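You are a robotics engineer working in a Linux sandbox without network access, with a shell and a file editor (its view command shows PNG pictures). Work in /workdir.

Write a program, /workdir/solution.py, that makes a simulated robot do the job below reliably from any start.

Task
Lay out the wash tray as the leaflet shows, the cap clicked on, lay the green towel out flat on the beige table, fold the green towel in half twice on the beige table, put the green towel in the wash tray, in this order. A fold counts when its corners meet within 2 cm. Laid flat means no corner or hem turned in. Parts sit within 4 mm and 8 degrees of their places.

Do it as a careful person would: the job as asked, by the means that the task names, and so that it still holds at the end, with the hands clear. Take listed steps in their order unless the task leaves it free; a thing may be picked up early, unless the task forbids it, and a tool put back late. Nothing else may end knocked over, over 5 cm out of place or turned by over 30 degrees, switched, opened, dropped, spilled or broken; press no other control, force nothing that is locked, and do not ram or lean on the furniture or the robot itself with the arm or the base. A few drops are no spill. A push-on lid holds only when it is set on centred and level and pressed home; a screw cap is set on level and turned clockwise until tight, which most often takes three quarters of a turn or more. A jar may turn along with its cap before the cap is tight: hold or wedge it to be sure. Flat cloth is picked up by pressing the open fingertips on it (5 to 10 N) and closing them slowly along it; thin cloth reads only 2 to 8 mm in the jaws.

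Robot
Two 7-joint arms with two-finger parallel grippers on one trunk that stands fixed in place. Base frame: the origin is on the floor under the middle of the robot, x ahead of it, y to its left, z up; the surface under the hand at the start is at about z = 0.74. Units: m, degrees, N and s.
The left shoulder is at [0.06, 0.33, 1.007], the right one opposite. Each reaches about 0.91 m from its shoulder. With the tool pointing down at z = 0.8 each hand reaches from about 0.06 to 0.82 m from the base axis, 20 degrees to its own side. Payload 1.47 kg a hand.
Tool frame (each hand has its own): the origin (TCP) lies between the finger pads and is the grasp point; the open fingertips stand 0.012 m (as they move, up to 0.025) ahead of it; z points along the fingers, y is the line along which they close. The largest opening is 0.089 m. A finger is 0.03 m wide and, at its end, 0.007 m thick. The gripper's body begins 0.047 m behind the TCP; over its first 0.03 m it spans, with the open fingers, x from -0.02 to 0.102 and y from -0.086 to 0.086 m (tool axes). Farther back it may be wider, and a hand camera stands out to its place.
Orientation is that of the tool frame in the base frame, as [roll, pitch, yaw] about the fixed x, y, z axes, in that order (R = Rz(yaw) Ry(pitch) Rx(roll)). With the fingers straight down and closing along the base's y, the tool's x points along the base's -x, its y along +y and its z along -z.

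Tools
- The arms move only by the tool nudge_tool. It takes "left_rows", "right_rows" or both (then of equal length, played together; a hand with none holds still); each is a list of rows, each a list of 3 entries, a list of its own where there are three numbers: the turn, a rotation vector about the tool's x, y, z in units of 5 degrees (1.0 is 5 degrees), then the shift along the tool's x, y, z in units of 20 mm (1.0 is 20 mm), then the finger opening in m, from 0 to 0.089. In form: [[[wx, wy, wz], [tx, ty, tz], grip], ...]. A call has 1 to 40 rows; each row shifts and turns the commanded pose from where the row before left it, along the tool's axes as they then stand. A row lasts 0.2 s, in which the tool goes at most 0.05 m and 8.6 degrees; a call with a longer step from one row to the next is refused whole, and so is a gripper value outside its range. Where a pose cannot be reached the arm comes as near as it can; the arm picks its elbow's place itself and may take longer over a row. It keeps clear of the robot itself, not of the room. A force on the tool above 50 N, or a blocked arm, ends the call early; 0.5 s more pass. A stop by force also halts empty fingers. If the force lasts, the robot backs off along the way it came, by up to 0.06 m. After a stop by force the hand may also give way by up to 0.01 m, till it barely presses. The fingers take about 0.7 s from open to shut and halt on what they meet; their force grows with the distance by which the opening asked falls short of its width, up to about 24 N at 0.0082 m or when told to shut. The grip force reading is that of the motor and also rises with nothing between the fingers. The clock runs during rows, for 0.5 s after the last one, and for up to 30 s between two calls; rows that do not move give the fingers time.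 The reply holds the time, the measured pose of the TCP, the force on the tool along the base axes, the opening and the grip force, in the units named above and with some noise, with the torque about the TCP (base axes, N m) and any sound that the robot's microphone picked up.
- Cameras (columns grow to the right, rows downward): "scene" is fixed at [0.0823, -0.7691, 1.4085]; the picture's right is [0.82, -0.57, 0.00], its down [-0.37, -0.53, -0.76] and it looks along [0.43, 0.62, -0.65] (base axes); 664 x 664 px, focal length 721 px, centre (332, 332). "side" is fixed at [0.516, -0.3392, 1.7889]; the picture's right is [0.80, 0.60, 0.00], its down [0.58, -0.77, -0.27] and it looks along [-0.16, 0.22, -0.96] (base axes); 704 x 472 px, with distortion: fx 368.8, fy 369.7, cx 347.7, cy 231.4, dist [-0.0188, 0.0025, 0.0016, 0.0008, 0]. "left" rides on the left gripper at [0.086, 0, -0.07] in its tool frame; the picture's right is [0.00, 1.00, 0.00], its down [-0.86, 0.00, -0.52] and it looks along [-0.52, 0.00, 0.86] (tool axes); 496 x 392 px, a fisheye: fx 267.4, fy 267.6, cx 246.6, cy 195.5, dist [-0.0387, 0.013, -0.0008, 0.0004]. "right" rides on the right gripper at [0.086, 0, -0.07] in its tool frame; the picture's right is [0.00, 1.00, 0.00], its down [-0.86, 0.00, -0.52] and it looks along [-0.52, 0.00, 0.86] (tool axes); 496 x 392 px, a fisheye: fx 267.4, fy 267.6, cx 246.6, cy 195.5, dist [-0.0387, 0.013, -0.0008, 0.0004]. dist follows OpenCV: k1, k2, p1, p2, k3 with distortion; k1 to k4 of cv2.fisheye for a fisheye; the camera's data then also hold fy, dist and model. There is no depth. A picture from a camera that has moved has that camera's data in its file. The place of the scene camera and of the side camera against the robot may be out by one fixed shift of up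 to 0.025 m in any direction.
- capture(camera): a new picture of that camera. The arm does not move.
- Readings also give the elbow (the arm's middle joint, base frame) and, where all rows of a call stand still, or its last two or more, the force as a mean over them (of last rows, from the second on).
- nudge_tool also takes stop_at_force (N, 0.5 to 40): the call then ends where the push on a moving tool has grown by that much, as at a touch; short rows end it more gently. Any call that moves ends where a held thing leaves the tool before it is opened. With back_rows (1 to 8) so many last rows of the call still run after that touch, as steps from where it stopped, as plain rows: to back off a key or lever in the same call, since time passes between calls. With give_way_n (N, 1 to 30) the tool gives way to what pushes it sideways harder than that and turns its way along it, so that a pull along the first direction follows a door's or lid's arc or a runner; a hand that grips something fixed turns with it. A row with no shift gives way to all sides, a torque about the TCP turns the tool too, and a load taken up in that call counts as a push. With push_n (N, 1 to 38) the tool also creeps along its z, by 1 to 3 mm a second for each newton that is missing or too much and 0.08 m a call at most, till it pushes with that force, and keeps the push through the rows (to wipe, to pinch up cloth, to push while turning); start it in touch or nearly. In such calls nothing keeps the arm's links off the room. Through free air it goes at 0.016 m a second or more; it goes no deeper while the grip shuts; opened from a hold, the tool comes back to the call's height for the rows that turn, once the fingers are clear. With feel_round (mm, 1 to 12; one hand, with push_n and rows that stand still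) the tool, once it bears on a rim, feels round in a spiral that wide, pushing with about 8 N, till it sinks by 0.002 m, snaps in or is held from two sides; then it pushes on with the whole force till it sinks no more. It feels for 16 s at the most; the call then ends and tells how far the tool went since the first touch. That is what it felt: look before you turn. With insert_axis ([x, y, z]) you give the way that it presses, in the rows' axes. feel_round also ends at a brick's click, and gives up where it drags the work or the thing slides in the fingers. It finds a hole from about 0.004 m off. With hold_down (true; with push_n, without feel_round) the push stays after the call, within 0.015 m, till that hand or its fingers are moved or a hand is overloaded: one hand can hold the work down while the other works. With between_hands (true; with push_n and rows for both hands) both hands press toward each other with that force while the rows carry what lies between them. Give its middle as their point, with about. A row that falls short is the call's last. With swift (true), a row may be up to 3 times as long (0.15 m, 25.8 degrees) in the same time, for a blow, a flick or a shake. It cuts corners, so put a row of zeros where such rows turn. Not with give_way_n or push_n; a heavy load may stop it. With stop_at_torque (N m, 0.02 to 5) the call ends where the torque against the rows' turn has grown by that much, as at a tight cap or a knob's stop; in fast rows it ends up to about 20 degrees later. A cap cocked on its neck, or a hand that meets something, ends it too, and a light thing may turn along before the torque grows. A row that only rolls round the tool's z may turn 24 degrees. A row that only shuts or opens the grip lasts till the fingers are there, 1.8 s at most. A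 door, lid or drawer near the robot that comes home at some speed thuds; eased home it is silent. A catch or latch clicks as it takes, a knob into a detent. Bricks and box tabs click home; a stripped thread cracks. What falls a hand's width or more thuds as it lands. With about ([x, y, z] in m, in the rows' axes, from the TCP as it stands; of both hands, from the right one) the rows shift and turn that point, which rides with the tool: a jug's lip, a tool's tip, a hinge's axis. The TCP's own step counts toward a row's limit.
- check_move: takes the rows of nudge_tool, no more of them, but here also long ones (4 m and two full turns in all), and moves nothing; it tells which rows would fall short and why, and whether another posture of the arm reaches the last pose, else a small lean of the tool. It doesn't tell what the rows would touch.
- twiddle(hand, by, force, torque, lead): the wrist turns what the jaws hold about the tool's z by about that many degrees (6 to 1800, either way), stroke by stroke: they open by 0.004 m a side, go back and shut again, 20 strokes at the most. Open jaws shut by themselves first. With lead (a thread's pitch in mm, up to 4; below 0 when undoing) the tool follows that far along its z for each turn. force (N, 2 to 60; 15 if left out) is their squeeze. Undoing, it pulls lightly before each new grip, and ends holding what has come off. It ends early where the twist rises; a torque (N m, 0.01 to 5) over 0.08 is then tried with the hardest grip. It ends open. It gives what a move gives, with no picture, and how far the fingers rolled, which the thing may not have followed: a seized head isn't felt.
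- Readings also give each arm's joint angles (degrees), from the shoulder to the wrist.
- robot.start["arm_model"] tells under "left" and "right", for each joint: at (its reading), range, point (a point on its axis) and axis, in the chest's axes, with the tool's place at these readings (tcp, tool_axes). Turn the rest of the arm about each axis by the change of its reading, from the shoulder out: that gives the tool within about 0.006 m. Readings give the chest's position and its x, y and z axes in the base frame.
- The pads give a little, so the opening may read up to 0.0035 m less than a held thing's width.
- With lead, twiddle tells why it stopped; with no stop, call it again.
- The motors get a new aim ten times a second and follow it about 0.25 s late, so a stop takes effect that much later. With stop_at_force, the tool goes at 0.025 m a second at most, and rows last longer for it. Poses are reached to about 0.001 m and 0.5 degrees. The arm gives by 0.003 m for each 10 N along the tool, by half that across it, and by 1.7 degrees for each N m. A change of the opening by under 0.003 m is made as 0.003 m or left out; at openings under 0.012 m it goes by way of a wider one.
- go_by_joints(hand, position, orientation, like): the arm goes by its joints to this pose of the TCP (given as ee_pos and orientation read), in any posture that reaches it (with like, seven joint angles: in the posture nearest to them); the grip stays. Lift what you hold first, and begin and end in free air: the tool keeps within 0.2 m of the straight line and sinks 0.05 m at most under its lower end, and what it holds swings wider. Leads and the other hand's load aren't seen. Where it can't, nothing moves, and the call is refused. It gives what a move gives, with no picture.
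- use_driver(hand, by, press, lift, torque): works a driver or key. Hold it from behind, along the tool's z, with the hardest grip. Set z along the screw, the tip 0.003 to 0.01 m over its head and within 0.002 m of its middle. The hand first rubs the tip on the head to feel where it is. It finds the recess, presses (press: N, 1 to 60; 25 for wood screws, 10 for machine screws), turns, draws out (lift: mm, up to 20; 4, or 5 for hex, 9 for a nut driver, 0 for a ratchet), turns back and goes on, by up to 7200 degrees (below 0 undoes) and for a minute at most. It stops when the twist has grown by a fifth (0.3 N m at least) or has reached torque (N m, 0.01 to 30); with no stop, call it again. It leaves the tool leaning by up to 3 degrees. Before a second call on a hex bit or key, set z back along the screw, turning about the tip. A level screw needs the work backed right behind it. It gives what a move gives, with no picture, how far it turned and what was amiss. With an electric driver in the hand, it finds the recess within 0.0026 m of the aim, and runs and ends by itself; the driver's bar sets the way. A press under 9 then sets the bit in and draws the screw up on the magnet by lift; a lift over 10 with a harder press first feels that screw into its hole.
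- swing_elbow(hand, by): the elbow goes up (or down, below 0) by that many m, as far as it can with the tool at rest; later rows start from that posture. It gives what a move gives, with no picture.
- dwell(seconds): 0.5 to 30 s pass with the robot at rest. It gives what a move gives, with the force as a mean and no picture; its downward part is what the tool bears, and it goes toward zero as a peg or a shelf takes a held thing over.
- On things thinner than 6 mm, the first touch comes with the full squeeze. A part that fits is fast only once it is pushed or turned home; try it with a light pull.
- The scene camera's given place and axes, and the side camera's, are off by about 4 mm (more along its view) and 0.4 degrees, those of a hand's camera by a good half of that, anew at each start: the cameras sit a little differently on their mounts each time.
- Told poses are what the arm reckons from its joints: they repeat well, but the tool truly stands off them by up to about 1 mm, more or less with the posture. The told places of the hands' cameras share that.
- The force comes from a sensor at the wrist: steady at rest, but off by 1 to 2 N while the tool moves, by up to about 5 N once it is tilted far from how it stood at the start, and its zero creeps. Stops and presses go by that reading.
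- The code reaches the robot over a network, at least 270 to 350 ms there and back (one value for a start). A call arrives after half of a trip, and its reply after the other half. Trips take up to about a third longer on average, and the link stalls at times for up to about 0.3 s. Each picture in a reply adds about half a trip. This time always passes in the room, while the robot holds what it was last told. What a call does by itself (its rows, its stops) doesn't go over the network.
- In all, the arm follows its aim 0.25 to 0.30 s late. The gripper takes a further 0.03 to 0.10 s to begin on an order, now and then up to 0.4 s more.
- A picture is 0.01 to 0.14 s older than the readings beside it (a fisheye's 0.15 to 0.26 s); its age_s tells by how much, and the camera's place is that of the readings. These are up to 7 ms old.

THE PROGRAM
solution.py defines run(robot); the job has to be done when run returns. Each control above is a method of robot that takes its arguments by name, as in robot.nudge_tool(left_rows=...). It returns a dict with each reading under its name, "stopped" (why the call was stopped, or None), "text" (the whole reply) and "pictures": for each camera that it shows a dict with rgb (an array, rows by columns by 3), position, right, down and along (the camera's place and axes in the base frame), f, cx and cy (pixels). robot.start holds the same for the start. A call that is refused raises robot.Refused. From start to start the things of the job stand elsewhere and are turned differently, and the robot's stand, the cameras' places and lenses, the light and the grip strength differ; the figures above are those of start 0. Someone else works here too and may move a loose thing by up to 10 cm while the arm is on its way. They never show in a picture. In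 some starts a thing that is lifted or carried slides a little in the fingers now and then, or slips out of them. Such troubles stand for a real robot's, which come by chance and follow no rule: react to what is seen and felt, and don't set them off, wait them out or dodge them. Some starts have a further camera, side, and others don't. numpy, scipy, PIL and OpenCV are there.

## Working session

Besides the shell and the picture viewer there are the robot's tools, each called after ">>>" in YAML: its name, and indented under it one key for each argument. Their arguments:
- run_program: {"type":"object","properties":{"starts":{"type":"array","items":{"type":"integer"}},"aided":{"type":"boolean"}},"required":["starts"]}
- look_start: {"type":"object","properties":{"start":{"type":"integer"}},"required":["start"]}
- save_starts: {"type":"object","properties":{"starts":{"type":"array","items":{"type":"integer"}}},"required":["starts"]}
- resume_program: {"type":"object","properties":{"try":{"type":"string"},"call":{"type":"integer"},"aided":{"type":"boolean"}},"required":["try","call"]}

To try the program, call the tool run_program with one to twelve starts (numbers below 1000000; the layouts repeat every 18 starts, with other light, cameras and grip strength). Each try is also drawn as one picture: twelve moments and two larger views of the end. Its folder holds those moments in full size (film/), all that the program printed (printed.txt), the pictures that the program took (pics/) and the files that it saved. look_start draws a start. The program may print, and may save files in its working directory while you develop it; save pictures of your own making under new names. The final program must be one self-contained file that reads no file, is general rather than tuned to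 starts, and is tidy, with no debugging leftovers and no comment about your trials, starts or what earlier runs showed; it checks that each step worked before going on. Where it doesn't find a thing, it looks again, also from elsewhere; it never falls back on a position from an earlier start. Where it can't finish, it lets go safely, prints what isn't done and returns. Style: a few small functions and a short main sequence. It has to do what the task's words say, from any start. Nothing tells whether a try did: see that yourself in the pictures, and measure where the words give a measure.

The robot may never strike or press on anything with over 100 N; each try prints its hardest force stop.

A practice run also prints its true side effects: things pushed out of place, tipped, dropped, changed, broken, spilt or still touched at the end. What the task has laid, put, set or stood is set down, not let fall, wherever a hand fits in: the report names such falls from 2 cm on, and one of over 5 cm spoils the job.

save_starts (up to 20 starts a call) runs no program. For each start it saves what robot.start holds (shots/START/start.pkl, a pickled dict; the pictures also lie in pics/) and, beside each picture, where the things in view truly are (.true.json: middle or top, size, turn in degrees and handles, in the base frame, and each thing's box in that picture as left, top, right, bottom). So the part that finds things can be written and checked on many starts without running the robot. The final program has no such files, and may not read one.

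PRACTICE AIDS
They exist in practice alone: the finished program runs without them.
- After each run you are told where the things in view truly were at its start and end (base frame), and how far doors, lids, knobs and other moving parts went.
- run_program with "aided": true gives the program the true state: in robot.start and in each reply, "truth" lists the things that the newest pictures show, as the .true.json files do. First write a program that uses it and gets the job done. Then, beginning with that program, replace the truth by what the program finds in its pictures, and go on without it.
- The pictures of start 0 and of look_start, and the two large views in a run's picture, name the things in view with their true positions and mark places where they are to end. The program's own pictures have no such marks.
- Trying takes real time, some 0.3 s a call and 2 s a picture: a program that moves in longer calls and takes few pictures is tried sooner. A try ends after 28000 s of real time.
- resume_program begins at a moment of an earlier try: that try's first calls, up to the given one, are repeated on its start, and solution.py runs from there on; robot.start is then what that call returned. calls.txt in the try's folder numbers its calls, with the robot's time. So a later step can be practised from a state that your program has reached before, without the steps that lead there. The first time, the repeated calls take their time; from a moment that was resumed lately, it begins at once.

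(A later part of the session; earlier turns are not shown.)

```bash
cd /workdir; cat src/towel.py; cat ec.py; cat eb.py; cat tw.py
```

```text
# ---------------------------------------------------------------- handling the towel

PINCH = 0.04


def abreast(middle, line, width, height, yaws):
    """Waypoint with the hands a width apart on a line; their yaws count from that line."""
    return {hand: (at(middle + SIDE[hand] * width / 2 * heading(line), height), down(yaw + line), None) for hand, yaw in yaws.items()}


class Towel:
    """Spreads the towel on the free strip of table to the left of the tray."""

    def __init__(self, bench):
        self.bench, self.origin, self.last = bench, bench.tray[:2], []
        self.near, self.middle = max(self.origin[0] - 0.15, 0.29), self.origin[1] + 0.37
        x, y = (bench.clutter[:, :2] - self.origin).T
        self.tree = cKDTree(bench.clutter[(x > 0.21) | (np.abs(y - 0.378) > 0.228)])

    def see(self, hand="right", y=0.0, height=0.34):
        bench = self.bench
        bench.travel(hand, at([self.near + 0.09, self.middle + y], height), down(180, 17, 0), OPEN)
        return Outline(bench.look(hand), self.origin)

    def clear_way(self, hand, poses):
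        """The room that a hand has along some poses, or -1 if the arm cannot follow them."""
        roll = None
        for place, axes in poses:
            joints = self.bench.model[hand].solve(place, axes, margin=5.0)
            if joints is None or roll is not None and abs(joints[6] - roll) > 130:
                return -1.0
            roll = joints[6]
        return room(self.tree, poses, PINCH)

    def grip_at(self, hand, tip, path):
        """Where and with what yaw to pinch a tip so that the hand can follow path(yaw), and the cost of that."""
        spot, best = tip.end - np.clip(0.02 * 90 / tip.angle, 0.018, 0.026) * heading(tip.out), None
        for skew, flip in itertools.product((0, 35, -35), (0, 180)):
            yaw = tip.out + skew + flip
            free = self.clear_way(hand, [(at(spot, 0.03), down(yaw))] + path(yaw))
            cost = abs(skew) + 8000 * max(0.012 - free, 0)
            if free > 0 and (best is None or cost < best[0]):
                best = cost, spot, yaw
            if best and best[0] <= abs(skew):
                break
        return best

    def touch(self, hand, spot, axes, gap):
        self.bench.travel(hand, at(spot, 0.06), axes, gap)
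        self.bench.move(hand, at(spot, 0.015), stop_at_force=3)

    def gather(self, shifts):
        """Presses the touching fingertips on the cloth and closes them along it, the hands shifting meanwhile."""
        bench = self.bench
        start = {hand: (bench.place(hand), bench.grip[hand]) for hand in shifts}
        if MODE == "push":
            for hand, shift in shifts.items():
                bench.move(hand, least=2, push_n=7)
                bench.move(hand, bench.place(hand) + np.r_[shift, 0] * 0.8, grip=0.014, least=5, push_n=7)
                bench.follow([{hand: (bench.place(hand) + np.r_[shift * 0.2, 0.0], None, 0.0)}], least=2)
        else:
            steps = [(0, -0.0025), (0, -0.0025), *zip(np.linspace(0, 0.75, 6)[1:], np.linspace(-0.0025, -0.001, 5)), (1, 0), (1, 0.001), (1, 0.001)]
            bench.follow([{hand: (place + np.r_[shifts[hand] * share, rise], None, gap * (1 - share))
                           for hand, (place, gap) in start.items()} for share, rise in steps])
        return all(bench.gap(hand) > 0.001 for hand in shifts)

    def pinch(self, hand, spot, yaw, keep=np.zeros(2)):
        """Pinches up a pleat; the finger on the side that keep points to stays where it is."""
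        across = heading(yaw + 90)
        self.touch(hand, spot, down(yaw), PINCH)
        return self.gather({hand: across * np.sign(across @ keep) * 0.012})

    def release(self, hands, gap=0.045):
        bench = self.bench
        self.last = [bench.place(hand)[:2] for hand in hands]
        bench.follow([{hand: (None, None, gap) for hand in hands}], least=4)
        bench.follow([{hand: (np.r_[bench.place(hand)[:2], TABLE + height], None, None) for hand in hands}
                      for height in (0.09, 0.27)], speed=0.22)

    def put_down(self):
        """Lays down whatever a hand still holds and lets go."""
        bench = self.bench
        holding = [hand for hand in SIDE if bench.grip[hand] < 0.01 and bench.gap(hand) > 0.001]
        if len(holding) == 1:
            hand = holding[0]
            bench.move(OTHER[hand], grip=PINCH)
            bench.park(OTHER[hand])
            goal = [self.near + 0.14, self.middle + SIDE[hand] * 0.1]
            bench.follow([{hand: (at(goal, height), None, None)} for height in (max(bench.place(hand)[2] - TABLE, 0.1), 0.05)])
        elif holding:
            bench.follow([{hand: (at(bench.place(hand), 0.05), None, None) for hand in holding}])
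        self.release(holding or list(SIDE))

    def lift_path(self, ends, way, yaws):
        """Waypoints that lift both hands from their ends and square them up over where the lay begins."""
        middle, between = (ends["left"] + ends["right"])[:2] / 2, (ends["left"] - ends["right"])[:2]
        top, line, width = np.array([self.near + 0.13 - 0.11 * way, self.middle]), bearing(between), np.linalg.norm(between)
        return [abreast(middle + share * (top - middle), line + share * wrap(90 - line), width, height, yaws)
                for share, height in ((0, 0.13), (0.33, 0.23), (0.67, 0.29), (1, 0.32))]

    def lay_path(self, way, width, yaws):
        """Waypoints that draw the hanging towel out on the table, away from the robot if way is 1."""
        first, last = self.near + 0.13 - 0.165 * way, self.near + 0.132 + 0.122 * way
        return [abreast(np.array([first + share * (last - first), self.middle]), 90, width, height, yaws)
                for share, height in ((0, 0.295), (0.3, 0.21), (0.6, 0.125), (0.75, 0.082), (0.88, 0.046), (1, 0.031))]

    def stretch(self):
        """Draws the hands apart till the cloth between them is taut; gives their distance."""
        bench = self.bench
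        for _ in range(3):
            middle = (bench.place("left") + bench.place("right")) / 2
            bench.follow([{hand: (middle + [0, SIDE[hand] * 0.235, 0], None, None) for hand in SIDE}], speed=0.025, stop_at_force=2.5)
            bench.now = bench.robot.dwell(seconds=0.5)
            width = np.linalg.norm(bench.place("left") - bench.place("right"))
            if (bench.force("right") - bench.force("left"))[1] > 2 or width > 0.46:
                break
        note("span", width)
        return width

    def holds(self, hands):
        return all(self.bench.gap(hand) > 0.001 for hand in hands)

    def lay(self, way, yaws):
        """Lifts the towel by both hands, pulls it taut and draws it out on the table."""
        bench = self.bench
        if bench.follow(self.lift_path({hand: bench.place(hand) for hand in SIDE}, way, yaws), speed=0.16) and self.holds(SIDE):
            width = min(self.stretch() - 0.008, 0.395)
            if self.holds(SIDE) and bench.follow(self.lay_path(way, width, yaws), speed=0.13):
                self.release(list(SIDE))
                return True
        self.put_down()
        return False

    def lay_by(self, outline, pair):
        """Lays the towel out by two tips, keeping its face up; False if the hands cannot do that."""
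        plans = []
        for tips in (dict(zip(SIDE, pair)), dict(zip(SIDE, pair[::-1]))):
            ends = {hand: tip.end for hand, tip in tips.items()}
            line = bearing(ends["left"] - ends["right"])
            way = np.sign((outline.centre - ends["left"]) @ heading(line + 90))
            if abs(wrap(90 - line)) < 100:
                grips = {hand: self.grip_at(hand, tips[hand], lambda yaw: [point[hand][:2] for point in self.lift_path(ends, way, {hand: yaw - line})[1::2]
                                                                          + self.lay_path(way, 0.36, {hand: yaw - line})]) for hand in SIDE}
                if all(grips.values()):
                    plans.append((grips["left"][0] + grips["right"][0] + abs(wrap(90 - line)), way, line, grips))
        note("lay_by", [tip.end - self.origin for tip in pair], plans)
        if not plans:
            return False
        _, way, line, grips = min(plans, key=lambda plan: plan[0])
        if all(self.pinch(hand, *grips[hand][1:], -SIDE[hand] * heading(line)) for hand in ("right", "left")):
            self.lay(way, {hand: grips[hand][2] - line for hand in SIDE})
        else:
            self.put_down()
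        return True

    def trail_path(self, hand, tip, yaw):
        """Poses that lift a pinched tip till the towel hangs free, and trail it out toward the hand's own side."""
        side, x = SIDE[hand], self.near + 0.04
        spin = wrap(side * 90 - tip.out)
        start, end = np.array([x, self.middle - side * 0.15]), np.array([x, self.middle + side * 0.2])
        return [(at(place, height), down(yaw + share * spin, lean, -side * 90)) for place, height, share, lean in (
            (tip.end, 0.15, 0, 0), (0.7 * tip.end + 0.3 * start, 0.27, 0.33, 0), (0.4 * tip.end + 0.6 * start, 0.36, 0.67, 20),
            (start, 0.44, 1, 38), (start, 0.52, 1, 48), ((start + end) / 2, 0.35, 1, 24), (end, 0.2, 1, 0))]

    def open_out(self, outline):
        """Trails the towel out by a tip, takes its tail, which is a corner, and lays it out between the two."""
        bench = self.bench
        tips = sorted(outline.tips, key=lambda tip: tip.angle + sum(80 * (np.linalg.norm(tip.end - old) < 0.06) for old in self.last))
        for tip, hand in itertools.product(tips, SIDE):
            grip = self.grip_at(hand, tip, lambda yaw: self.trail_path(hand, tip, yaw))
            if grip:
                break
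        else:
            raise Failed("the towel is out of reach")
        other, held = OTHER[hand], self.trail_path(hand, tip, grip[2])
        note("open_out", hand, tip.end - self.origin, tip.angle, grip)
        bench.park(other)
        if self.pinch(hand, *grip[1:]) and bench.follow([{hand: (*pose, None)} for pose in held], speed=0.16):
            tail = min(self.see(other, SIDE[other] * 0.15, 0.25).tips, key=lambda tip: SIDE[hand] * tip.end[1], default=None)
            note("tail", tail and (tail.end - self.origin, tail.angle, tail.out))
            if tail and np.linalg.norm(tail.end - held[-1][0][:2]) > 0.28:
                spin = np.clip(wrap(SIDE[other] * 90 - tail.out), -45, 45)
                take = self.grip_at(other, tail, lambda yaw: [point[other][:2] for point in self.lay_path(-1, 0.395, {other: yaw + spin - 90})])
                if take and self.pinch(other, *take[1:]):
                    return self.lay(-1, {hand: grip[2] + wrap(SIDE[hand] * 90 - tip.out) - 90, other: take[2] + spin - 90})
        self.put_down()

    def flat(self, outline):
        corners = outline.corners(SHORT, LONG)
        return bool(corners) and outline.area > 0.95 * SHORT * LONG and outline.creases().max() < 0.1 \
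            and all(tip.blunt < 0.007 and abs(tip.angle - 90) < 15 for pair in corners.values() for tip in pair)

    def spread(self):
        bench, before = self.bench, 0.0
        for _ in range(12):
            bench.park("left")
            outline = self.see()
            report(self, "spread", outline)
            if not outline.tips:
                raise Failed("the towel was not found")
            if self.flat(outline):
                return outline
            pairs = outline.long_edges() if outline.area > min(before + 0.005, 0.8 * SHORT * LONG) else []
            pairs.sort(key=lambda pair: sum(np.linalg.norm(tip.end - old) < 0.06 for tip in pair for old in self.last))
            before = outline.area
            if not any(self.lay_by(outline, pair) for pair in pairs):
                before = 0.0
                self.open_out(outline)
        raise Failed("the towel is not laid out flat")



def fake_clutter(b):
    pts = [b.in_tray(x + 0.027 * np.cos(a), y + 0.027 * np.sin(a), z) for x, y, h in ((0.05, 0.65, 0.15), (0.145, 0.65, 0.15), (-0.045, 0.64, 0.06), (-0.123, 0.685, 0.13)) for a in np.arange(0, 6.2, 0.5) for z in np.arange(0, h + 0.001, 0.01)]
    pts += [b.in_tray(0.23 + 0.45 * z, y, z) for y in np.arange(-0.16, 0.29, 0.01) for z in np.arange(0, 0.27, 0.01)]
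    pts += [b.in_tray(x, 0.145, 0.028) for x in np.arange(-0.15, 0.151, 0.01)]
    b.clutter = np.array(pts)

def test(t, hand, i, kind, a, c, push=7, tilt=0):
    b = t.bench; snap(b); C = corners(b); o = t.o
    tip = min(o.tips, key=lambda p: np.linalg.norm(p.place - C[i, :2])); out = heading(tip.out)
    if kind == 'across':
        spot, yaw, gap, shift = C[i, :2] - a * out, tip.out, c, np.zeros(2)
    elif kind == 'along':
        spot, yaw, gap = C[i, :2] - out * (a - c) / 2, tip.out + 90 * SIDE[hand], a + c; shift = -out * (gap / 2 - 0.003)
    else:
        e, out = tip.sides[kind], -tip.sides[1 - kind]
        spot, yaw, gap = C[i, :2] + 0.017 * e - out * (a - c) / 2, bearing(-e), a + c; shift = -out * (gap / 2 - 0.003)
    if b.model[hand].solve(at(spot, 0.03), down(yaw), margin=8) is None: yaw += 180
    axes = down(yaw, -tilt, bearing(out))
    b.travel(hand, at(spot, 0.045) - 0.025 * axes[:, 2] * [1, 1, 0], axes, gap) if np.linalg.norm(b.place(hand)[:2] - spot) > 0.06 else b.move(hand, at(spot, 0.045) - 0.025 * axes[:, 2] * [1, 1, 0], axes, gap)
    b.move(hand, b.place(hand) - 0.03 * UP, stop_at_force=push - 2)
    b.move(hand, b.place(hand) + np.r_[shift * 0.85, 0], grip=0.009, least=int(gap / 0.007), push_n=push)
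    g1 = b.gap(hand), b.now[hand + '_grasp_force']
    P = b.place(hand)
    b.follow([{hand: (P + np.r_[shift * 0.15, 0.002], None, 0.004)}, {hand: (None, None, 0.0)}])
    g2 = b.gap(hand), b.now[hand + '_grasp_force']
    if g2[1] < 15 and g2[0] > 0.001:
        b.follow([{hand: (None, None, 0.0032)}, {hand: (None, None, 0.0)}])
    g3 = b.gap(hand), b.now[hand + '_grasp_force']; P = b.place(hand)
    b.move(hand, P + [0, 0, 0.04], speed=0.1); b.look(hand); E = corners(b); Q = b.place(hand); g4 = b.gap(hand), b.now[hand + '_grasp_force']
    b.follow([{hand: (P - [0, 0, 0.001], None, None)}] + [{hand: (P - np.r_[shift * s, 0.001], None, gap * s)} for s in (0.25, 0.5, 0.75, 1)] + [{hand: (P + np.r_[-shift, 0.025], None, None)}], speed=0.1); snap(b); F = corners(b)
    print('LAB', hand, i, kind, a, c, push, tilt, *['%.1f/%d' % (g[0] * 1000, g[1]) for g in (g1, g2, g3, g4)], 'lifted', mm(np.r_[(E[i] - Q)[:2] @ out, (E[i] - Q)[2]]), 'after', mm(F[i] - C[i]), 'real %d' % (time.time() - _T0))

def run(robot):
    import traceback
    try:
        b = resume(robot); fake_clutter(b); t = Towel(b); b.park('left'); t.o = t.see(); report(t, 'lab', t.o)
        for k in (('across', 0.028, 0.05), ('across', 0.035, 0.06), ('along', 0.06, -0.005), (0, 0.05, -0.005), (1, 0.06, -0.006), (0, 0.045, 0.004, 7, 3)):
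            test(t, 'right', 0, *k)
        b.park('right')
        for k in (('across', 0.028, 0.05, 10), ('across', 0.04, 0.07), (1, 0.05, -0.005, 10), (0, 0.035, 0.004, 7, 4)):
            test(t, 'left', 2, *k)
    except Exception:
        print(traceback.format_exc())

def hem(t, jobs):
    """jobs: hand -> (edge, out, yaw, (depth, margin, tilt))"""
    shifts = {}
    for h, (edge, out, yaw, (depth, margin, tilt)) in jobs.items():
        axes = down(yaw, -tilt, bearing(out))
        t.touch(h, edge - out * (depth - margin) / 2 - 0.025 * axes[:2, 2], axes, depth + margin)
        shifts[h] = -out * ((depth + margin) / 2 - 0.003)
    return t.gather(shifts)

def lab(t, variants):
    b = t.bench
    for pair in variants:
        C = corners(b); far = dict(zip(('right', 'left'), sorted(np.argsort(C[:, 0])[2:], key=lambda i: C[i, 1])))
        ey = unit(C[far['left'], :2] - C[far['right'], :2]); ex = np.array([ey[1], -ey[0]])
        hem(t, {h: (C[far[h], :2] - SIDE[h] * 0.017 * ey, ex, bearing(ex) + SIDE[h] * 90, v) for h, v in zip(SIDE, pair)})
        D = corners(b); P = {h: b.place(h) for h in SIDE}; g = {h: (b.gap(h), b.now[h + '_grasp_force']) for h in SIDE}
        b.follow([{h: (P[h] + [-0.02, 0, 0.05], None, None) for h in SIDE}], speed=0.1); b.look('right'); b.look('left')
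        E = corners(b); Q = {h: b.place(h) for h in SIDE}; g2 = {h: b.gap(h) for h in SIDE}
        b.follow([{h: (P[h] + [0, 0, 0.004], None, None) for h in SIDE}], speed=0.1)
        b.follow([{h: (None, None, 0.03) for h in SIDE}], least=3)
        b.follow([{h: (P[h] + [-0.01, 0, 0.035], None, None) for h in SIDE}], speed=0.1); snap(b); F = corners(b)
        for h, v in zip(SIDE, pair):
            i = far[h]; j = min(set(range(4)) - set(far.values()), key=lambda k: abs(C[k, 1] - C[i, 1]))
            print('LAB', MODE, h, v, 'gap %.1f/%d -> %.1f' % (g[h][0] * 1000, g[h][1], g2[h] * 1000), 'tcp', mm(P[h] - C[i]), 'pinched', mm(D[i] - P[h]), 'drag', mm(D[j] - C[j])[:2], 'lifted', mm(E[i] - Q[h]), 'after', mm(F[i] - C[i]), 'top', b.robot.truth['green towel']['top_z'])

def fold(t, jobs, layers, beyond=0.6, pitch=0):
    """jobs: hand -> (edge point, outward, yaw, variant, target edge point)"""
    b = t.bench
    hem(t, {h: j[:4] for h, j in jobs.items()})
    print('PINCHED', mm(corners(b)[:, :2] - t.origin))
    start = {h: b.place(h)[:2] for h in jobs}; end = {h: j[4] + j[1] * j[3][0] * beyond for h, j in jobs.items()}
    way = -list(jobs.values())[0][1]; low = 0.033 + 0.005 * layers
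    def pose(h, s, f):
        L = np.linalg.norm(end[h] - start[h]); axes = down(jobs[h][2], -pitch * s, bearing(way))
        return at(start[h] + s * (end[h] - start[h]), 0.003 + (low - 0.028) * s + f * L / 2) - 0.025 * axes[:, 2], axes, None
    b.follow([{h: pose(h, s, f) for h in jobs} for s, f in ((0.03, 0.2), (0.17, 0.55), (0.35, 0.78), (0.5, 0.85), (0.65, 0.68), (0.8, 0.38), (0.92, 0.1), (1, 0))], speed=0.1)
    print('HELD', mm(corners(b) - at(t.origin, 0)), {h: mm(end[h] - t.origin) for h in jobs}); [b.look(h) for h in jobs]
    b.follow([{h: (None, None, 0.025) for h in jobs}], least=3)
    b.follow([{h: (b.place(h) + np.r_[way * 0.012, 0.02], None, None) for h in jobs}], speed=0.05)
    t.release(list(jobs), 0.025)

A, B, C_, D_, E_, F_ = (0.025, 0.006, 0), (0.025, 0.006, 4), (0.025, -0.005, 0), (0.035, -0.005, 0), (0.019, -0.003, 0), (0.035, 0.008, 3)
VARIANTS = {0: ('plain', A, 'push'), 2: ('push', B, 'plain'), 3: ('plain', C_, 'plain'), 4: ('plain', B, 'plain'), 12: ('push', C_, 'push'), 17: ('plain', F_, 'plain')}
def run(robot):
    import traceback
    global MODE
    try:
        key = min(KEYS, key=lambda k: np.linalg.norm(np.array(KEYS[k]) - robot.start['pictures']['scene']['position']))
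        MODE, v, mode2 = VARIANTS[key]; print(key, VARIANTS[key])
        b = Bench(Spy(robot)); b.measure_tray(); print('tray', b.tray, b.mount['right'] * 1000)
        clear_parts(b); t = Towel(b)
        flat = t.flat; count = []
        def enough(o):
            count.append(1)
            if time.time() - _T0 > 1000 and b.robot.truth['green towel']['lies_open'] < 0.9: raise Failed('time')
            return flat(o) or time.time() - _T0 > 800 and b.robot.truth['green towel']['lies_open'] >= 0.9
        t.flat = enough
        o = t.spread(); MODE = mode2
        if time.time() - _T0 < 900: lab(t, [(A, B), (C_, D_), (E_, F_)] if key % 2 else [(B, A), (F_, E_), (D_, C_)]); t.release(list(SIDE))
        b.park('left'); o = t.see(); report(t, 'lab', o)
        K = o.corners(SHORT, LONG); near, far = ({h: K[h][k].place for h in SIDE} for k in (0, 1))
        ey = unit(far['left'] + near['left'] - far['right'] - near['right']); ex = np.array([ey[1], -ey[0]]); a = bearing(ex)
        fold(t, {h: (far[h] - SIDE[h] * 0.017 * ey, ex, a + SIDE[h] * 90, v, near[h] - SIDE[h] * 0.017 * ey) for h in ('right', 'left')}, 1)
        b.park('left'); o = t.see(); report(t, 'fold1', o)
        if time.time() - _T0 > 1300: return
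        K = o.corners(SHORT / 2, LONG); ends = {h: (K[h][0].place + K[h][1].place) / 2 for h in SIDE}; ey = unit(ends['left'] - ends['right'])
        fold(t, {'right' if b.tray[1] < -0.33 else 'left': (ends['left'], ey, bearing(ey) - 270, (v[0] + 0.005, 0.008, 5), ends['right'])}, 2)
        b.park('left'); o = t.see(); report(t, 'fold2', o)
    except Exception:
        print(traceback.format_exc())

def corners(b):
    return np.array(b.robot.truth['green towel']['own_corners'])

def snap(b):
    b.robot.capture(camera='scene')

def tf(b, P):
    return (np.asarray(P)[..., :2] - b.tray[:2]) @ turn(UP, b.tray[3])[:2, :2]

def mm(x):
    return (np.asarray(x) * 1000).round().astype(int).tolist()

def report(t, tag, o=None):
    b = t.bench
    if 'green towel' not in b.robot.truth: 
        return print('RESULT', tag, o and ('area %.2f' % (o.area / SHORT / LONG), o.tips and 'crease %.2f' % o.creases().max(), [(mm(p.place - t.origin), int(p.angle), int(p.blunt * 1000)) for p in o.tips]))
    C = corners(b); T = b.robot.truth['green towel']
    print('RESULT', tag, 'real %d' % (time.time() - _T0), mm(C[:, :2] - t.origin), 'z', mm(C[:, 2] - TABLE), 'd01,12,23,30,02,13', [int(np.linalg.norm(C[i] - C[j]) * 1000) for i, j in ((0, 1), (1, 2), (2, 3), (3, 0), (0, 2), (1, 3))], mm(T['top_z'] - TABLE), T['lies_open'])
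    if o and o.tips: print('   SEEN area %.2f crease %.2f' % (o.area / SHORT / LONG, o.creases().max()), [(mm(p.place - t.origin), int(p.angle), int(p.blunt * 1000)) for p in o.tips])

def clear_parts(b):
    spots = [(0.3, 0.76), (0.3, 0.64), (0.3, 0.52)]
    snap(b)
    for name, w, seat in (('white soap dish', 0.058, (0.085, 0.02, 90)), ('pink soap', 0.044, (0.085, 0.024, 90)), ('orange hand scrubber', 0.032, (-0.008, 0.018, 0)), ('white push cap', 0.033, (-0.09, 0.008, 0))):
        t = b.robot.truth.get(name)
        if not t: continue
        if tf(b, t['centre'])[0] > 0.23: continue
        b.clutter = b.clutter[np.linalg.norm(b.clutter[:, :2] - t['centre'][:2], axis=1) > 0.065]
        yaw = t['yaw'] + 90 * (name[0] == 'o'); hand = 'right' if tf(b, t['centre'])[1] < 0.42 else 'left'
        yaw = wrap(yaw + 140, 180) - 140 if hand == 'right' else wrap(yaw - 90, 180) + 90
        b.park(OTHER[hand]); b.travel(hand, at(t['centre'], 0.034), down(yaw), w + 0.02); b.move(hand, grip=w - 0.012, least=4)
        g, gy = (b.in_tray(0.1055, seat[0], seat[1] + 0.04), -90 if seat[2] else -180) if hand == 'right' else (b.in_tray(*spots.pop(0), 0.037), yaw)
        via = [(b.in_tray(0.27, 0.5, 0.07), None, None)] if hand == 'left' else []
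        b.follow([{hand: p} for p in [(at(t['centre'], 0.09), None, None), *via, (g + 0.04 * UP, down(gy), None), (g, None, None)]], speed=0.2)
        b.move(hand, grip=w + 0.012, least=2)
```

```bash
cd /workdir; cat src/cam.py src/shapes.py src/room.py src/outline.py src/dev.py | cut -c1-400
```

```text
# ---------------------------------------------------------------- pictures

# log(red/green), log(blue/green) and log brightness, each against the beige table
COLOURS = {
    "table": [(0, 0, 0), (0, 0.02, -0.5)],
    "white": [(-0.055, 0.13, 0.35), (-0.06, 0.14, -0.15)],
    "grey": [(-0.09, 0.18, -0.7)],
    "dark": [(0, 0.1, -1.5)],
    "wood": [(0.2, -0.11, -0.3), (0.27, -0.2, -0.9)],
    "green": [(-0.64, -0.15, -0.6), (-0.3, -0.05, -0.45), (-0.6, -0.1, -1.4)],
    "pink": [(0.38, 0.28, 0.1)],
    "magenta": [(0.58, 0.43, -0.55)],
    "orange": [(0.5, -0.55, -0.25), (0.62, -0.7, -0.7)],
    "yellow": [(0.13, -0.65, -0.2), (0.15, -1.2, -0.8)],
    "blue": [(-0.7, 0.65, -0.7)],
}
NAMES = list(COLOURS)
FINGER_ROWS = 335


def tint(rgb):
    logs = np.log(cv2.GaussianBlur(rgb.astype(np.float32), (0, 0), 1.0) + 4)
    return np.stack([logs[..., 0] - logs[..., 1], logs[..., 2] - logs[..., 1], logs.mean(-1)], -1)


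def sample(image, pixels):
    """Reads an image between its pixels; 0 beyond its edge."""
    return ndimage.map_coordinates(image, [pixels[..., 1], pixels[..., 0]], order=1)


class View:
    """A picture of a hand's fisheye camera: its geometry and the colour name of each pixel."""

    def __init__(self, picture, mount=np.zeros(6), beige=None):
        self.rgb = picture["rgb"]
        self.told = np.array(picture["position"], float), np.array([picture[k] for k in ("right", "down", "along")], float).T
        self.focal = np.array([picture["f"], picture["fy"]])
        self.centre = np.array([picture["cx"], picture["cy"]])
        self.lens = np.r_[picture["dist"][::-1], 1.0]
        self.remount(mount)
        self.tint = tint(self.rgb)
        self.beige = self.table_tint() if beige is None else beige
        self.tint -= self.beige
        shades = [(index, shade) for index, name in enumerate(NAMES) for shade in COLOURS[name]]
        distance = [(((self.tint - np.float32(shade)) * np.float32([1, 1, 0.16])) ** 2).sum(-1) for _, shade in shades]
        self.labels = np.array([index for index, _ in shades])[np.argmin(distance, 0)]
        self.labels[FINGER_ROWS:] = NAMES.index("dark")
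        blocked = cv2.morphologyEx(self.mask("dark"), cv2.MORPH_OPEN, np.ones((9, 9)))
        self.clear = 1 - cv2.dilate(blocked, np.ones((7, 7)))

    def remount(self, mount):
        """Corrects the told pose by a shift (m) and a turn (rad) along the camera's axes."""
        place, axes = self.told
        self.place, self.axes = place + axes @ mount[:3], axes @ Rotation.from_rotvec(mount[3:]).as_matrix()

    def table_tint(self):
        """The commonest light tint in front of the robot."""
        pixels = self.pixels(np.mgrid[0.3:0.8:0.01, -0.3:0.4:0.01, TABLE:TABLE + 0.001].reshape(3, -1).T).astype(int)
        columns, rows = pixels[np.all((pixels > 5) & (pixels < [490, 300]), 1)].T
        tints = self.tint[rows, columns][self.tint[rows, columns, 2] > 3.8]
        alike = np.linalg.norm(tints[::10, None, :2] - tints[:, :2], axis=2) < 0.03
        return np.median(tints[alike[alike.sum(1).argmax()]], 0)

    def mask(self, *names):
        return np.isin(self.labels, [NAMES.index(name) for name in names]).astype(np.float32)

    def pixels(self, points):
        local = (points - self.place) @ self.axes
        radius = np.hypot(local[..., 0], local[..., 1]) + 1e-12
        angle = np.minimum(np.arctan2(radius, local[..., 2]), 1.5)
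        return self.centre + self.focal * local[..., :2] * (angle * np.polyval(self.lens, angle ** 2) / radius)[..., None]

    def rays(self, pixels):
        flat = (np.asarray(pixels, float) - self.centre) / self.focal
        angle = radius = np.linalg.norm(flat, axis=-1) + 1e-12
        for _ in range(5):
            angle = radius / np.polyval(self.lens, angle ** 2)
        return np.concatenate([flat * (np.sin(angle) / radius)[..., None], np.cos(angle)[..., None]], -1) @ self.axes.T

    def ground(self, pixels, height=0.0):
        """Where the rays of these pixels come down to a height over the table."""
        rays = self.rays(pixels)
        return self.place + rays * ((TABLE + height - self.place[2]) / np.minimum(rays[..., 2], -1e-3))[..., None]


# ---------------------------------------------------------------- rigid things; a pose is [x, y, height of the foot, yaw]

class Shape:
    """A convex thing of one colour: a rounded rectangle, drawn in by some inset at each height."""

    def __init__(self, colours, length, width, radius, profile):
        self.colours, self.length, self.width = colours.split(), length, width
        self.height, self.round = profile[-1][0], radius * 2 >= length
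        self.middle = (profile[0][0] + self.height) / 2
        ways = heading(np.arange(7.5, 360, 15)).T
        centres = np.sign(ways) * (np.array([length, width]) / 2 - radius)
        self.points = np.vstack([np.c_[centres + ways * (radius - inset), np.full(len(ways), z)] for z, inset in profile])
        box = np.array(list(itertools.product(*(np.linspace(-0.5, 0.5, count) for count in (7, 5, 7)))))
        box = box[np.hypot(box[:, 0], box[:, 1]) < (0.57 if self.round else 1)]
        self.solid = (box + UP / 2) * [length, width, self.height]


def posed(points, pose):
    return points @ turn(UP, pose[3]).T + at(pose[:2], pose[2])


def outline(shape, pose, view, count=80):
    """Points of the shape that lie along its outline in a view, with their pixels and outward normals."""
    rays = posed(shape.points, pose) - view.place
    flat = rays[:, :2] / np.maximum(-rays[:, 2:], 1e-3)
    loop = cv2.convexHull(flat.astype(np.float32), returnPoints=False).ravel()
    loop = np.r_[loop, loop[0]]
    run = np.r_[0, np.cumsum(np.linalg.norm(np.diff(flat[loop], axis=0), axis=1))]
    points = np.stack([np.interp(np.linspace(0, run[-1], count, endpoint=False), run, c) for c in shape.points[loop].T], 1)
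    pixels = view.pixels(posed(points, pose))
    normals = (np.roll(pixels, 1, 0) - np.roll(pixels, -1, 0))[:, ::-1] * [1, -1]
    normals *= np.sign(np.sum(normals * (pixels - pixels.mean(0)))) / (np.linalg.norm(normals, axis=1, keepdims=True) + 1e-9)
    return points, pixels, normals


def edges(shape, pose, view, reach):
    """Outline points whose colour edge lies within reach (m), that edge's pixels, the normals, and how many were in sight."""
    points, pixels, normals = outline(shape, pose, view)
    span = max(2.5, reach * view.focal[0] / np.linalg.norm(at(pose[:2], pose[2]) - view.place))
    steps = np.arange(-span - 1, span + 1.01, 0.5)
    lines = pixels[:, None] + steps[:, None] * normals[:, None]
    profile = ndimage.gaussian_filter1d(sample(view.mask(*shape.colours), lines), 2.0, axis=1, mode="nearest")
    fall = profile[:, :-1] - profile[:, 1:]
    crossing = (profile[:, :-1] >= 0.5) & (profile[:, 1:] < 0.5)
    offsets = steps[:-1] + 0.5 * (profile[:, :-1] - 0.5) / np.maximum(fall, 1e-6)
    offset = offsets[np.arange(len(points)), np.where(crossing, np.abs(offsets), 1e9).argmin(1)]
    found = pixels + np.clip(offset, -99, 99)[:, None] * normals
    in_sight = (sample(view.clear, pixels) > 0.99) & ((pose[2] < 0.007) | (pose[2] + points[:, 2] > DECK))
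    good = crossing.any(1) & in_sight & (sample(view.clear, found) > 0.99)
    return points[good], found[good], normals[good], in_sight.sum()


def misfit(pose, views, matches):
    return np.concatenate([np.sum((view.pixels(posed(points, pose)) - found) * normals, 1)
                           for view, (points, found, normals, _) in zip(views, matches)])


def fit(shape, pose, views, free=(0, 1, 3), reaches=(0.015, 0.008, 0.004, 0.002)):
    """Fits the shape's outline to the views; gives the pose and the share of the outline that agrees."""
    pose, free = np.array(pose, float), [i for i in free if i != 3 or not shape.round]
    scale = np.array([0.001, 0.001, 0.001, 1.0])[free]

    def moved(change):
        return pose + np.bincount(free, change * scale, 4)

    for reach in reaches:
        matches = [edges(shape, pose, view, reach) for view in views]
        if sum(len(match[0]) for match in matches) < 15:
            return pose, 0.0
        pose = moved(optimize.least_squares(lambda change: np.r_[misfit(moved(change), views, matches), 0.05 * change],
                                            np.zeros(len(free)), loss="cauchy", f_scale=reach * 350, max_nfev=8).x)
    return pose, np.sum(np.abs(misfit(pose, views, matches)) < 2.2) / max(sum(match[3] for match in matches), 45)


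def find(shape, views, wanted=lambda pose: True, height=0.0):
    """The pose that agrees best with all views, starting from the blobs of the shape's colour in each."""
    tried, best = [], (None, 0.0)
    for view in views:
        mask = cv2.morphologyEx(view.mask(*shape.colours), cv2.MORPH_OPEN, np.ones((3, 3))).astype(np.uint8)
        for contour in cv2.findContours(mask, cv2.RETR_EXTERNAL, cv2.CHAIN_APPROX_NONE)[0]:
            centre, sides, yaw = cv2.minAreaRect(view.ground(contour[:, 0], height + shape.middle)[:, :2].astype(np.float32))
            pose = np.array([*centre, height, yaw + 90 * (sides[1] > sides[0])])
            sized = 0.5 * shape.width < min(sides) and max(sides) < 1.3 * shape.length + 2 * shape.height
            if not sized or not wanted(pose) or sum(np.linalg.norm(pose[:2] - old) < 0.01 for old in tried) > 1:
                continue
            tried.append(pose[:2])
            best = max(best, fit(shape, pose, views), key=lambda result: result[1])
    return best


def calibrate(shape, pose, views):
    """The camera's true seat on its mount, and the shape's pose, from views of it from several sides."""
    scale, state = np.r_[0.001, 0.001, 0, 0.2, [0.001] * 3, [0.002] * 3], np.zeros(10)

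    def errors(state, matches):
        for view in views:
            view.remount(state[4:] * scale[4:])
        return np.r_[misfit(pose + state[:4] * scale[:4], views, matches), 0.01 * state[:4], 0.7 * state[4:]]

    for reach in (0.01, 0.005, 0.003):
        matches = [edges(shape, pose + state[:4] * scale[:4], view, reach) for view in views]
        state = optimize.least_squares(errors, state, args=(matches,), loss="cauchy", f_scale=reach * 250).x
        errors(state, matches)
    return state[4:] * scale[4:], pose + state[:4] * scale[:4]


TRAY = Shape("wood", 0.306, 0.290, 0.0005, [(0, 0), (0.028, 0)])
DISH = Shape("white grey", 0.090, 0.058, 0.006, [(0, 0.003), (0.0175, 0)])
SOAP = Shape("pink", 0.074, 0.044, 0.008, [(0, 0.007), (0.002, 0.002), (0.007, 0), (0.019, 0), (0.024, 0.002), (0.026, 0.007)])
SCRUBBER = Shape("orange", 0.076, 0.032, 0.005, [(0.014, 0.002), (0.017, 0), (0.026, 0), (0.030, 0.003)])
BOTTLE = Shape("yellow", 0.050, 0.050, 0.025, [(0, 0.002), (0.003, 0), (0.074, 0), (0.106, 0.012)])
CAP = Shape("white grey", 0.033, 0.033, 0.0165, [(0, 0), (0.021, 0), (0.023, 0.002)])


# ---------------------------------------------------------------- the work place

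# how high a thing of each colour may stand over the table
TALLEST = {"table": -1, "white": 0.27, "grey": 0.07, "dark": 1, "wood": 0.03, "green": 0.08, "pink": 0.16,
           "magenta": 0.16, "orange": 0.04, "yellow": 0.11, "blue": 0.14}
HIGH = TABLE + 0.27
PARK = {"left": (np.array([0.36, 0.40, 1.10]), down(35, -15)), "right": (np.array([0.36, -0.40, 1.10]), down(-35, -15))}


def obstacles(views):
    """Points of a 1 cm grid that stand on the table and that every view shows as filled by something."""
    grid = np.moveaxis(np.mgrid[0.15:1.05:0.01, -0.7:0.8:0.01, TABLE + 0.01:TABLE + 0.275:0.01], 0, -1)
    filled, seen = np.ones(grid.shape[:3], bool), np.zeros(grid.shape[:3])
    for view in views:
        points = grid[filled]
        pixels = view.pixels(points)
        shown = sample(view.clear, pixels) > 0.99
        tallest = ndimage.maximum_filter(np.array([TALLEST[name] for name in NAMES], np.float32)[view.labels], 3)
        seen[filled] += shown
        filled[filled.copy()] = ~shown | (sample(tallest, pixels) > points[:, 2] - TABLE - 0.005)
    filled &= seen >= 3
    for level in range(1, filled.shape[2]):
        below = ndimage.binary_closing(filled[..., level - 1], np.ones((3, 3))) | filled[..., level - 1]
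        filled[..., level] &= below | np.roll(below, 1, 0)
    return grid[filled]


def hand_spheres(gap):
    """The gripper as spheres [x, y, z, radius] in the tool frame."""
    half = [(0.007, gap / 2 + 0.005, 0.012, 0.008), (-0.007, gap / 2 + 0.005, 0.012, 0.008), (0, gap / 2 + 0.008, -0.015, 0.015),
            (0, gap / 2 + 0.02, -0.045, 0.018), (0, gap / 2 + 0.03, -0.065, 0.016),
            (0, 0.018, -0.075, 0.036), (0, 0.018, -0.11, 0.036), (0, 0.015, -0.14, 0.038)]
    middle = [(-0.042, 0, -0.098, 0.024), (0.088, 0, -0.075, 0.022), (0.06, 0, -0.11, 0.012), (0, 0, -0.18, 0.045), (0, 0, -0.24, 0.055)]
    return np.vstack([half, np.array(half) * [1, -1, 1, 1], middle])


class Bench(Arms):
    """The robot together with what it has seen of the table."""

    def __init__(self, robot):
        super().__init__(robot)
        self.mount = {hand: np.zeros(6) for hand in SIDE}
        self.beige = {hand: View(robot.start["pictures"][hand]).beige for hand in SIDE}
        self.views, self.tray, self.clutter = [], None, None

    def look(self, hand):
        return View(self.robot.capture(camera=hand)["pictures"][hand], self.mount[hand], self.beige[hand])

    def travel(self, hand, place, axes, grip=None):
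        """Takes an empty hand up, over and down to a pose."""
        here, high = self.place(hand), HIGH
        if np.linalg.norm(here - place) < 0.07 and Rotation.from_matrix(axes @ self.axes(hand).T).magnitude() < 0.3:
            return self.move(hand, place, axes, grip)
        if here[2] < high - 0.01:
            self.move(hand, self.over(hand, here, self.axes(hand), high), speed=0.24)
        above = self.over(hand, place, axes, high)
        if not self.swing(hand, above, axes):
            self.park(OTHER[hand])
            if not self.swing(hand, above, axes):
                return False
        if np.linalg.norm(above - place) > 0.002 or grip is not None and abs(grip - self.grip[hand]) > 0.002:
            return self.move(hand, place, axes, grip, speed=0.24)
        return True

    def over(self, hand, place, axes, height):
        """A place at that height over the given one, drawn toward the shoulder as far as the arm needs it."""
        inward = unit((self.model[hand].shoulder - place) * [1, 1, 0])
        for shift in np.arange(0, 0.2, 0.02):
            above = np.r_[place[:2], max(place[2], height)] + shift * inward
            if self.model[hand].solve(above, axes, margin=3.0) is not None:
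                return above
        return np.r_[place[:2], max(place[2], height)]

    def park(self, hand):
        place, axes = PARK[hand]
        if np.linalg.norm(self.place(hand) - place) > 0.02:
            if self.place(hand)[2] < HIGH - 0.01:
                self.move(hand, self.over(hand, self.place(hand), self.axes(hand), HIGH), speed=0.24)
            self.swing(hand, place, axes)

    def survey(self, shift=0.0):
        """Pictures of the whole table from both hands, and the clutter that they show."""
        self.views = []
        for hand, far in (("left", 0.22), ("right", -0.13)):
            self.park(OTHER[hand])
            for place, axes in ((np.array([0.43, SIDE[hand] * 0.05 + shift, 1.09]), down(-SIDE[hand] * 10, -12)),
                                (np.array([0.69, far + shift, 1.09]), down(180, 25, 0)), PARK[hand]):
                if self.travel(hand, place, axes, OPEN):
                    self.views.append(self.look(hand))
        self.clutter = obstacles(self.views)

    def measure_tray(self):
        """Finds the tray and uses it to calibrate the right hand's camera."""
        for shift in (0.0, -0.06, 0.06):
            self.survey(shift)
            pose, agreement = find(TRAY, self.views)
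            if agreement > 0.3:
                break
        else:
            raise Failed("the wash tray was not found")
        pose[3] = wrap(pose[3], 90)
        own = self.views[-3:]
        for yaw, height, ahead in ((-90, 0.15, 0.10), (-180, 0.24, 0.08), (-270, 0.15, 0.10)):
            place, axes = posed(np.array([ahead, 0, height]), pose), down(yaw + pose[3], -8)
            if self.travel("right", place, axes):
                own.append(self.look("right"))
        self.mount["right"], self.tray = calibrate(TRAY, pose, own)
        self.views += own[3:]
        self.clutter = obstacles(self.views)

    def in_tray(self, x, y, height=0.0):
        return posed(np.array([x, y, height]), self.tray)

    def on_table(self, pose):
        x, y = (pose[:2] - self.tray[:2]) @ turn(UP, self.tray[3])[:2, :2]
        return -0.19 < x < 0.5 and -0.2 < y < 0.85


def room(tree, poses, gap, load=np.zeros((0, 3))):
    """The least distance from the gripper, and from points that it carries, to the points of a tree."""
    spheres = np.vstack([hand_spheres(gap), np.c_[load, np.zeros(len(load))]])
    centres = np.array([place + spheres[:, :3] @ axes.T for place, axes in poses])
    over_table = np.where(spheres[:, 3] > 0.015, centres[..., 2] - TABLE, 1.0)
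    return (np.minimum(tree.query(centres, distance_upper_bound=0.12)[0], over_table) - spheres[:, 3]).min()


# ---------------------------------------------------------------- the towel in pictures

SHORT, LONG = 0.270, 0.397
CELL = 0.002


class Tip:
    """A corner of the towel's outline: its place, the ways of its two sides, and the bearing it points at."""

    def __init__(self, ring, index):
        self.end, self.sides, anchors = ring[index], [], []
        for way in (1, -1):
            points = ring[(index + way * np.arange(6, 28)) % len(ring)]
            side = np.linalg.svd(points - points.mean(0))[2][0]
            self.sides.append(side * np.sign(side @ (points.mean(0) - self.end)))
            anchors.append(points.mean(0))
        self.angle = np.degrees(np.arccos(np.clip(self.sides[0] @ self.sides[1], -1, 1)))
        self.out = bearing(-self.sides[0] - self.sides[1])
        meeting = anchors[0] + self.sides[0] * np.linalg.lstsq(np.c_[self.sides[0], -self.sides[1]], anchors[1] - anchors[0], rcond=None)[0][0]
        self.blunt = np.linalg.norm(meeting - self.end)
        self.place = meeting if self.blunt < 0.007 else self.end

    def aim(self, other):
        """How many degrees its nearer side points past another tip."""
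        return min(abs(wrap(bearing(other.place - self.place) - bearing(side))) for side in self.sides)


class Outline:
    """The towel's outline in a view, laid onto the table round the origin."""

    def __init__(self, view, origin, height=0.004):
        self.grid = np.moveaxis(np.mgrid[-0.26:0.32:CELL, -0.2:0.68:CELL], 0, -1) + origin
        pixels = view.pixels(np.dstack([self.grid, np.full(self.grid.shape[:2], TABLE + height)]))
        green, white = (np.uint8(sample(view.mask(name), pixels) > 0.5) for name in ("green", "white"))
        green = cv2.morphologyEx(green, cv2.MORPH_OPEN, np.ones((3, 3)))
        self.stripe = white & cv2.dilate(green, np.ones((17, 17)))
        mask = cv2.morphologyEx(green | self.stripe, cv2.MORPH_CLOSE, np.ones((5, 5)))
        contours = cv2.findContours(mask, cv2.RETR_EXTERNAL, cv2.CHAIN_APPROX_NONE)[0]
        contour = max(contours, key=cv2.contourArea, default=np.zeros((1, 1, 2), np.int32))
        self.mask = cv2.drawContours(np.zeros_like(mask), [contour], 0, 1, -1)
        self.area, self.tips = self.mask.sum() * CELL ** 2, []
        if self.area > 0.003:
            self.centre = self.grid[self.mask > 0].mean(0)
            self.shade = sample(view.tint[..., 2], pixels)
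            self.find_tips(self.grid[contour[:, 0, 1], contour[:, 0, 0]])

    def find_tips(self, points):
        points = ndimage.gaussian_filter1d(points, 1.0, axis=0, mode="wrap")
        run = np.r_[0, np.cumsum(np.linalg.norm(np.diff(points, axis=0), axis=1))]
        self.ring = ring = np.stack([np.interp(np.arange(0, run[-1], CELL), run, c) for c in points.T], 1)
        before, after = ring - np.roll(ring, 14, 0), np.roll(ring, -14, 0) - ring
        bend = wrap(bearing(after.T) - bearing(before.T))
        bend *= np.sign(bend.sum())
        peaks = np.flatnonzero((bend > 40) & (bend == ndimage.maximum_filter1d(bend, 31, mode="wrap")))
        self.tips = [Tip(ring, index) for index in peaks]

    def creases(self):
        """How strongly light and shade vary on the cloth; a flat towel is even."""
        plain = cv2.erode(self.mask & ~cv2.dilate(self.stripe, np.ones((5, 5))), np.ones((5, 5))).astype(np.float32)
        fine, coarse = (cv2.GaussianBlur(self.shade * plain, (0, 0), size) / (cv2.GaussianBlur(plain, (0, 0), size) + 1e-6) for size in (1.5, 8))
        return np.abs(fine - coarse) * plain

    def long_edges(self):
        """Pairs of tips that look like the two ends of a long edge, likeliest first."""
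        pairs = []
        for a, b in itertools.combinations(self.tips, 2):
            length = np.linalg.norm(a.place - b.place)
            doubts = sorted(abs(p.angle - 90) / 20 + p.aim(q) / 12 + p.blunt / 0.01 for p, q in ((a, b), (b, a)))
            if 0.32 < length < 0.425 and doubts[0] < 2.5 and max(a.angle, b.angle) < 120:
                pairs.append((abs(length - LONG) / 0.04 + doubts[0] + 0.3 * doubts[1], a, b))
        return [pair[1:] for pair in sorted(pairs, key=lambda pair: pair[0])]

    def corners(self, depth, length):
        """The corners {hand: (near, far)} if the outline is about a rectangle of that size across the robot, else None."""
        if len(self.tips) < 4:
            return None
        corners = {hand: [max(self.tips, key=lambda tip: tip.place @ [way, SIDE[hand]]) for way in (-1, 1)] for hand in SIDE}
        misses = [far.place - near.place - [depth, 0] for near, far in corners.values()]
        misses += [(left.place - right.place - [0, length])[::-1] for left, right in zip(corners["left"], corners["right"])]
        return corners if np.all(np.abs(misses) < [0.03, 0.06]) else None


# ---- development only
import pickle, time
np.set_printoptions(precision=4, suppress=True, linewidth=200)
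_LOG = open('log.txt', 'w')
def print(*a, **k):
    _LOG.write(' '.join(str(x) for x in a) + '\n'); _LOG.flush()
note = print; _T0 = time.time()
class Spy:
    def __init__(s, robot):
        s._r = robot; s.start = robot.start; s.Refused = robot.Refused; s.n = 0; s.truth = {}; s._see(robot.start)
        pickle.dump({a: b for a, b in robot.start.items() if a != 'text'}, open('start.pkl', 'wb'))
    def _see(s, r):
        for t in r.get('truth') or []:
            key = t['name'] + (' top' if t['name'] == 'wash tray' and 'top' in t else '')
            old = s.truth.get(key); s.truth[key] = t
            if old and t['name'].split()[-1] in ('dish', 'soap', 'scrubber', 'cap', 'tray') + (('bottle',) if 'lotion' in key else ()) and 'centre' in t and (old['centre'], old.get('yaw'), old.get('tilt')) != (t['centre'], t.get('yaw'), t.get('tilt')):
                print('     TRUE', key, t['centre'], t.get('yaw'), t.get('tilt'))
            if key == 'green towel' and (not old or old['own_corners'] != t['own_corners']):
                print('     TRUE towel', t['own_corners'], t['top_z'], t['lies_open'], {k: v for k, v in t.items() if k not in ('name', 'centre', 'corners', 'own_corners', 'top_z', 'lies_open', 'box')} or '')
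    def __getattr__(s, name):
        f = getattr(s._r, name)
        def call(**k):
            t0 = time.time()
            try: r = f(**k)
            except s.Refused as e:
                print('   REFUSED', name, str(e)[:200]); raise
            s.n += 1
            if name == 'capture':
                pickle.dump(({a: b for a, b in r.items() if a != 'text'}), open('cap%03d.pkl' % s.n, 'wb'))
                print('  #%d capture %s real %.0f took %.1f' % (s.n, k['camera'], time.time() - _T0, time.time() - t0))
            elif 't' in r:
                hs = [h for h in SIDE if h + '_rows' in k or k.get('hand') == h]
                o = {a: b for a, b in k.items() if not a.endswith('_rows') and a not in ('hand', 'position', 'orientation', 'like')}
                extra = [l[:170] for l in r['text'].split('\n') if not l.startswith(('t:', 'left_', 'right_', 'chest', 'left joints allow', 'right joints allow', 'truth')) and 'as much as was asked' not in l]
                print('  #%d %.1f (%.1f) %s %s' % (s.n, r['t'], time.time() - t0, name[:5], o or ''), *['%s %s F%s g%.1f/%.0f q%s' % (h[0], r[h + '_ee_pos'], r.get(h + '_mean force', r[h + '_force']), r[h + '_finger_gap'] * 1000, r[h + '_grasp_force'], [int(x) for x in r[h + '_joint angles']]) for h in hs], 'STOP' if r['stopped'] else '', *extra)
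            s._see(r)
            return r
        return call
```

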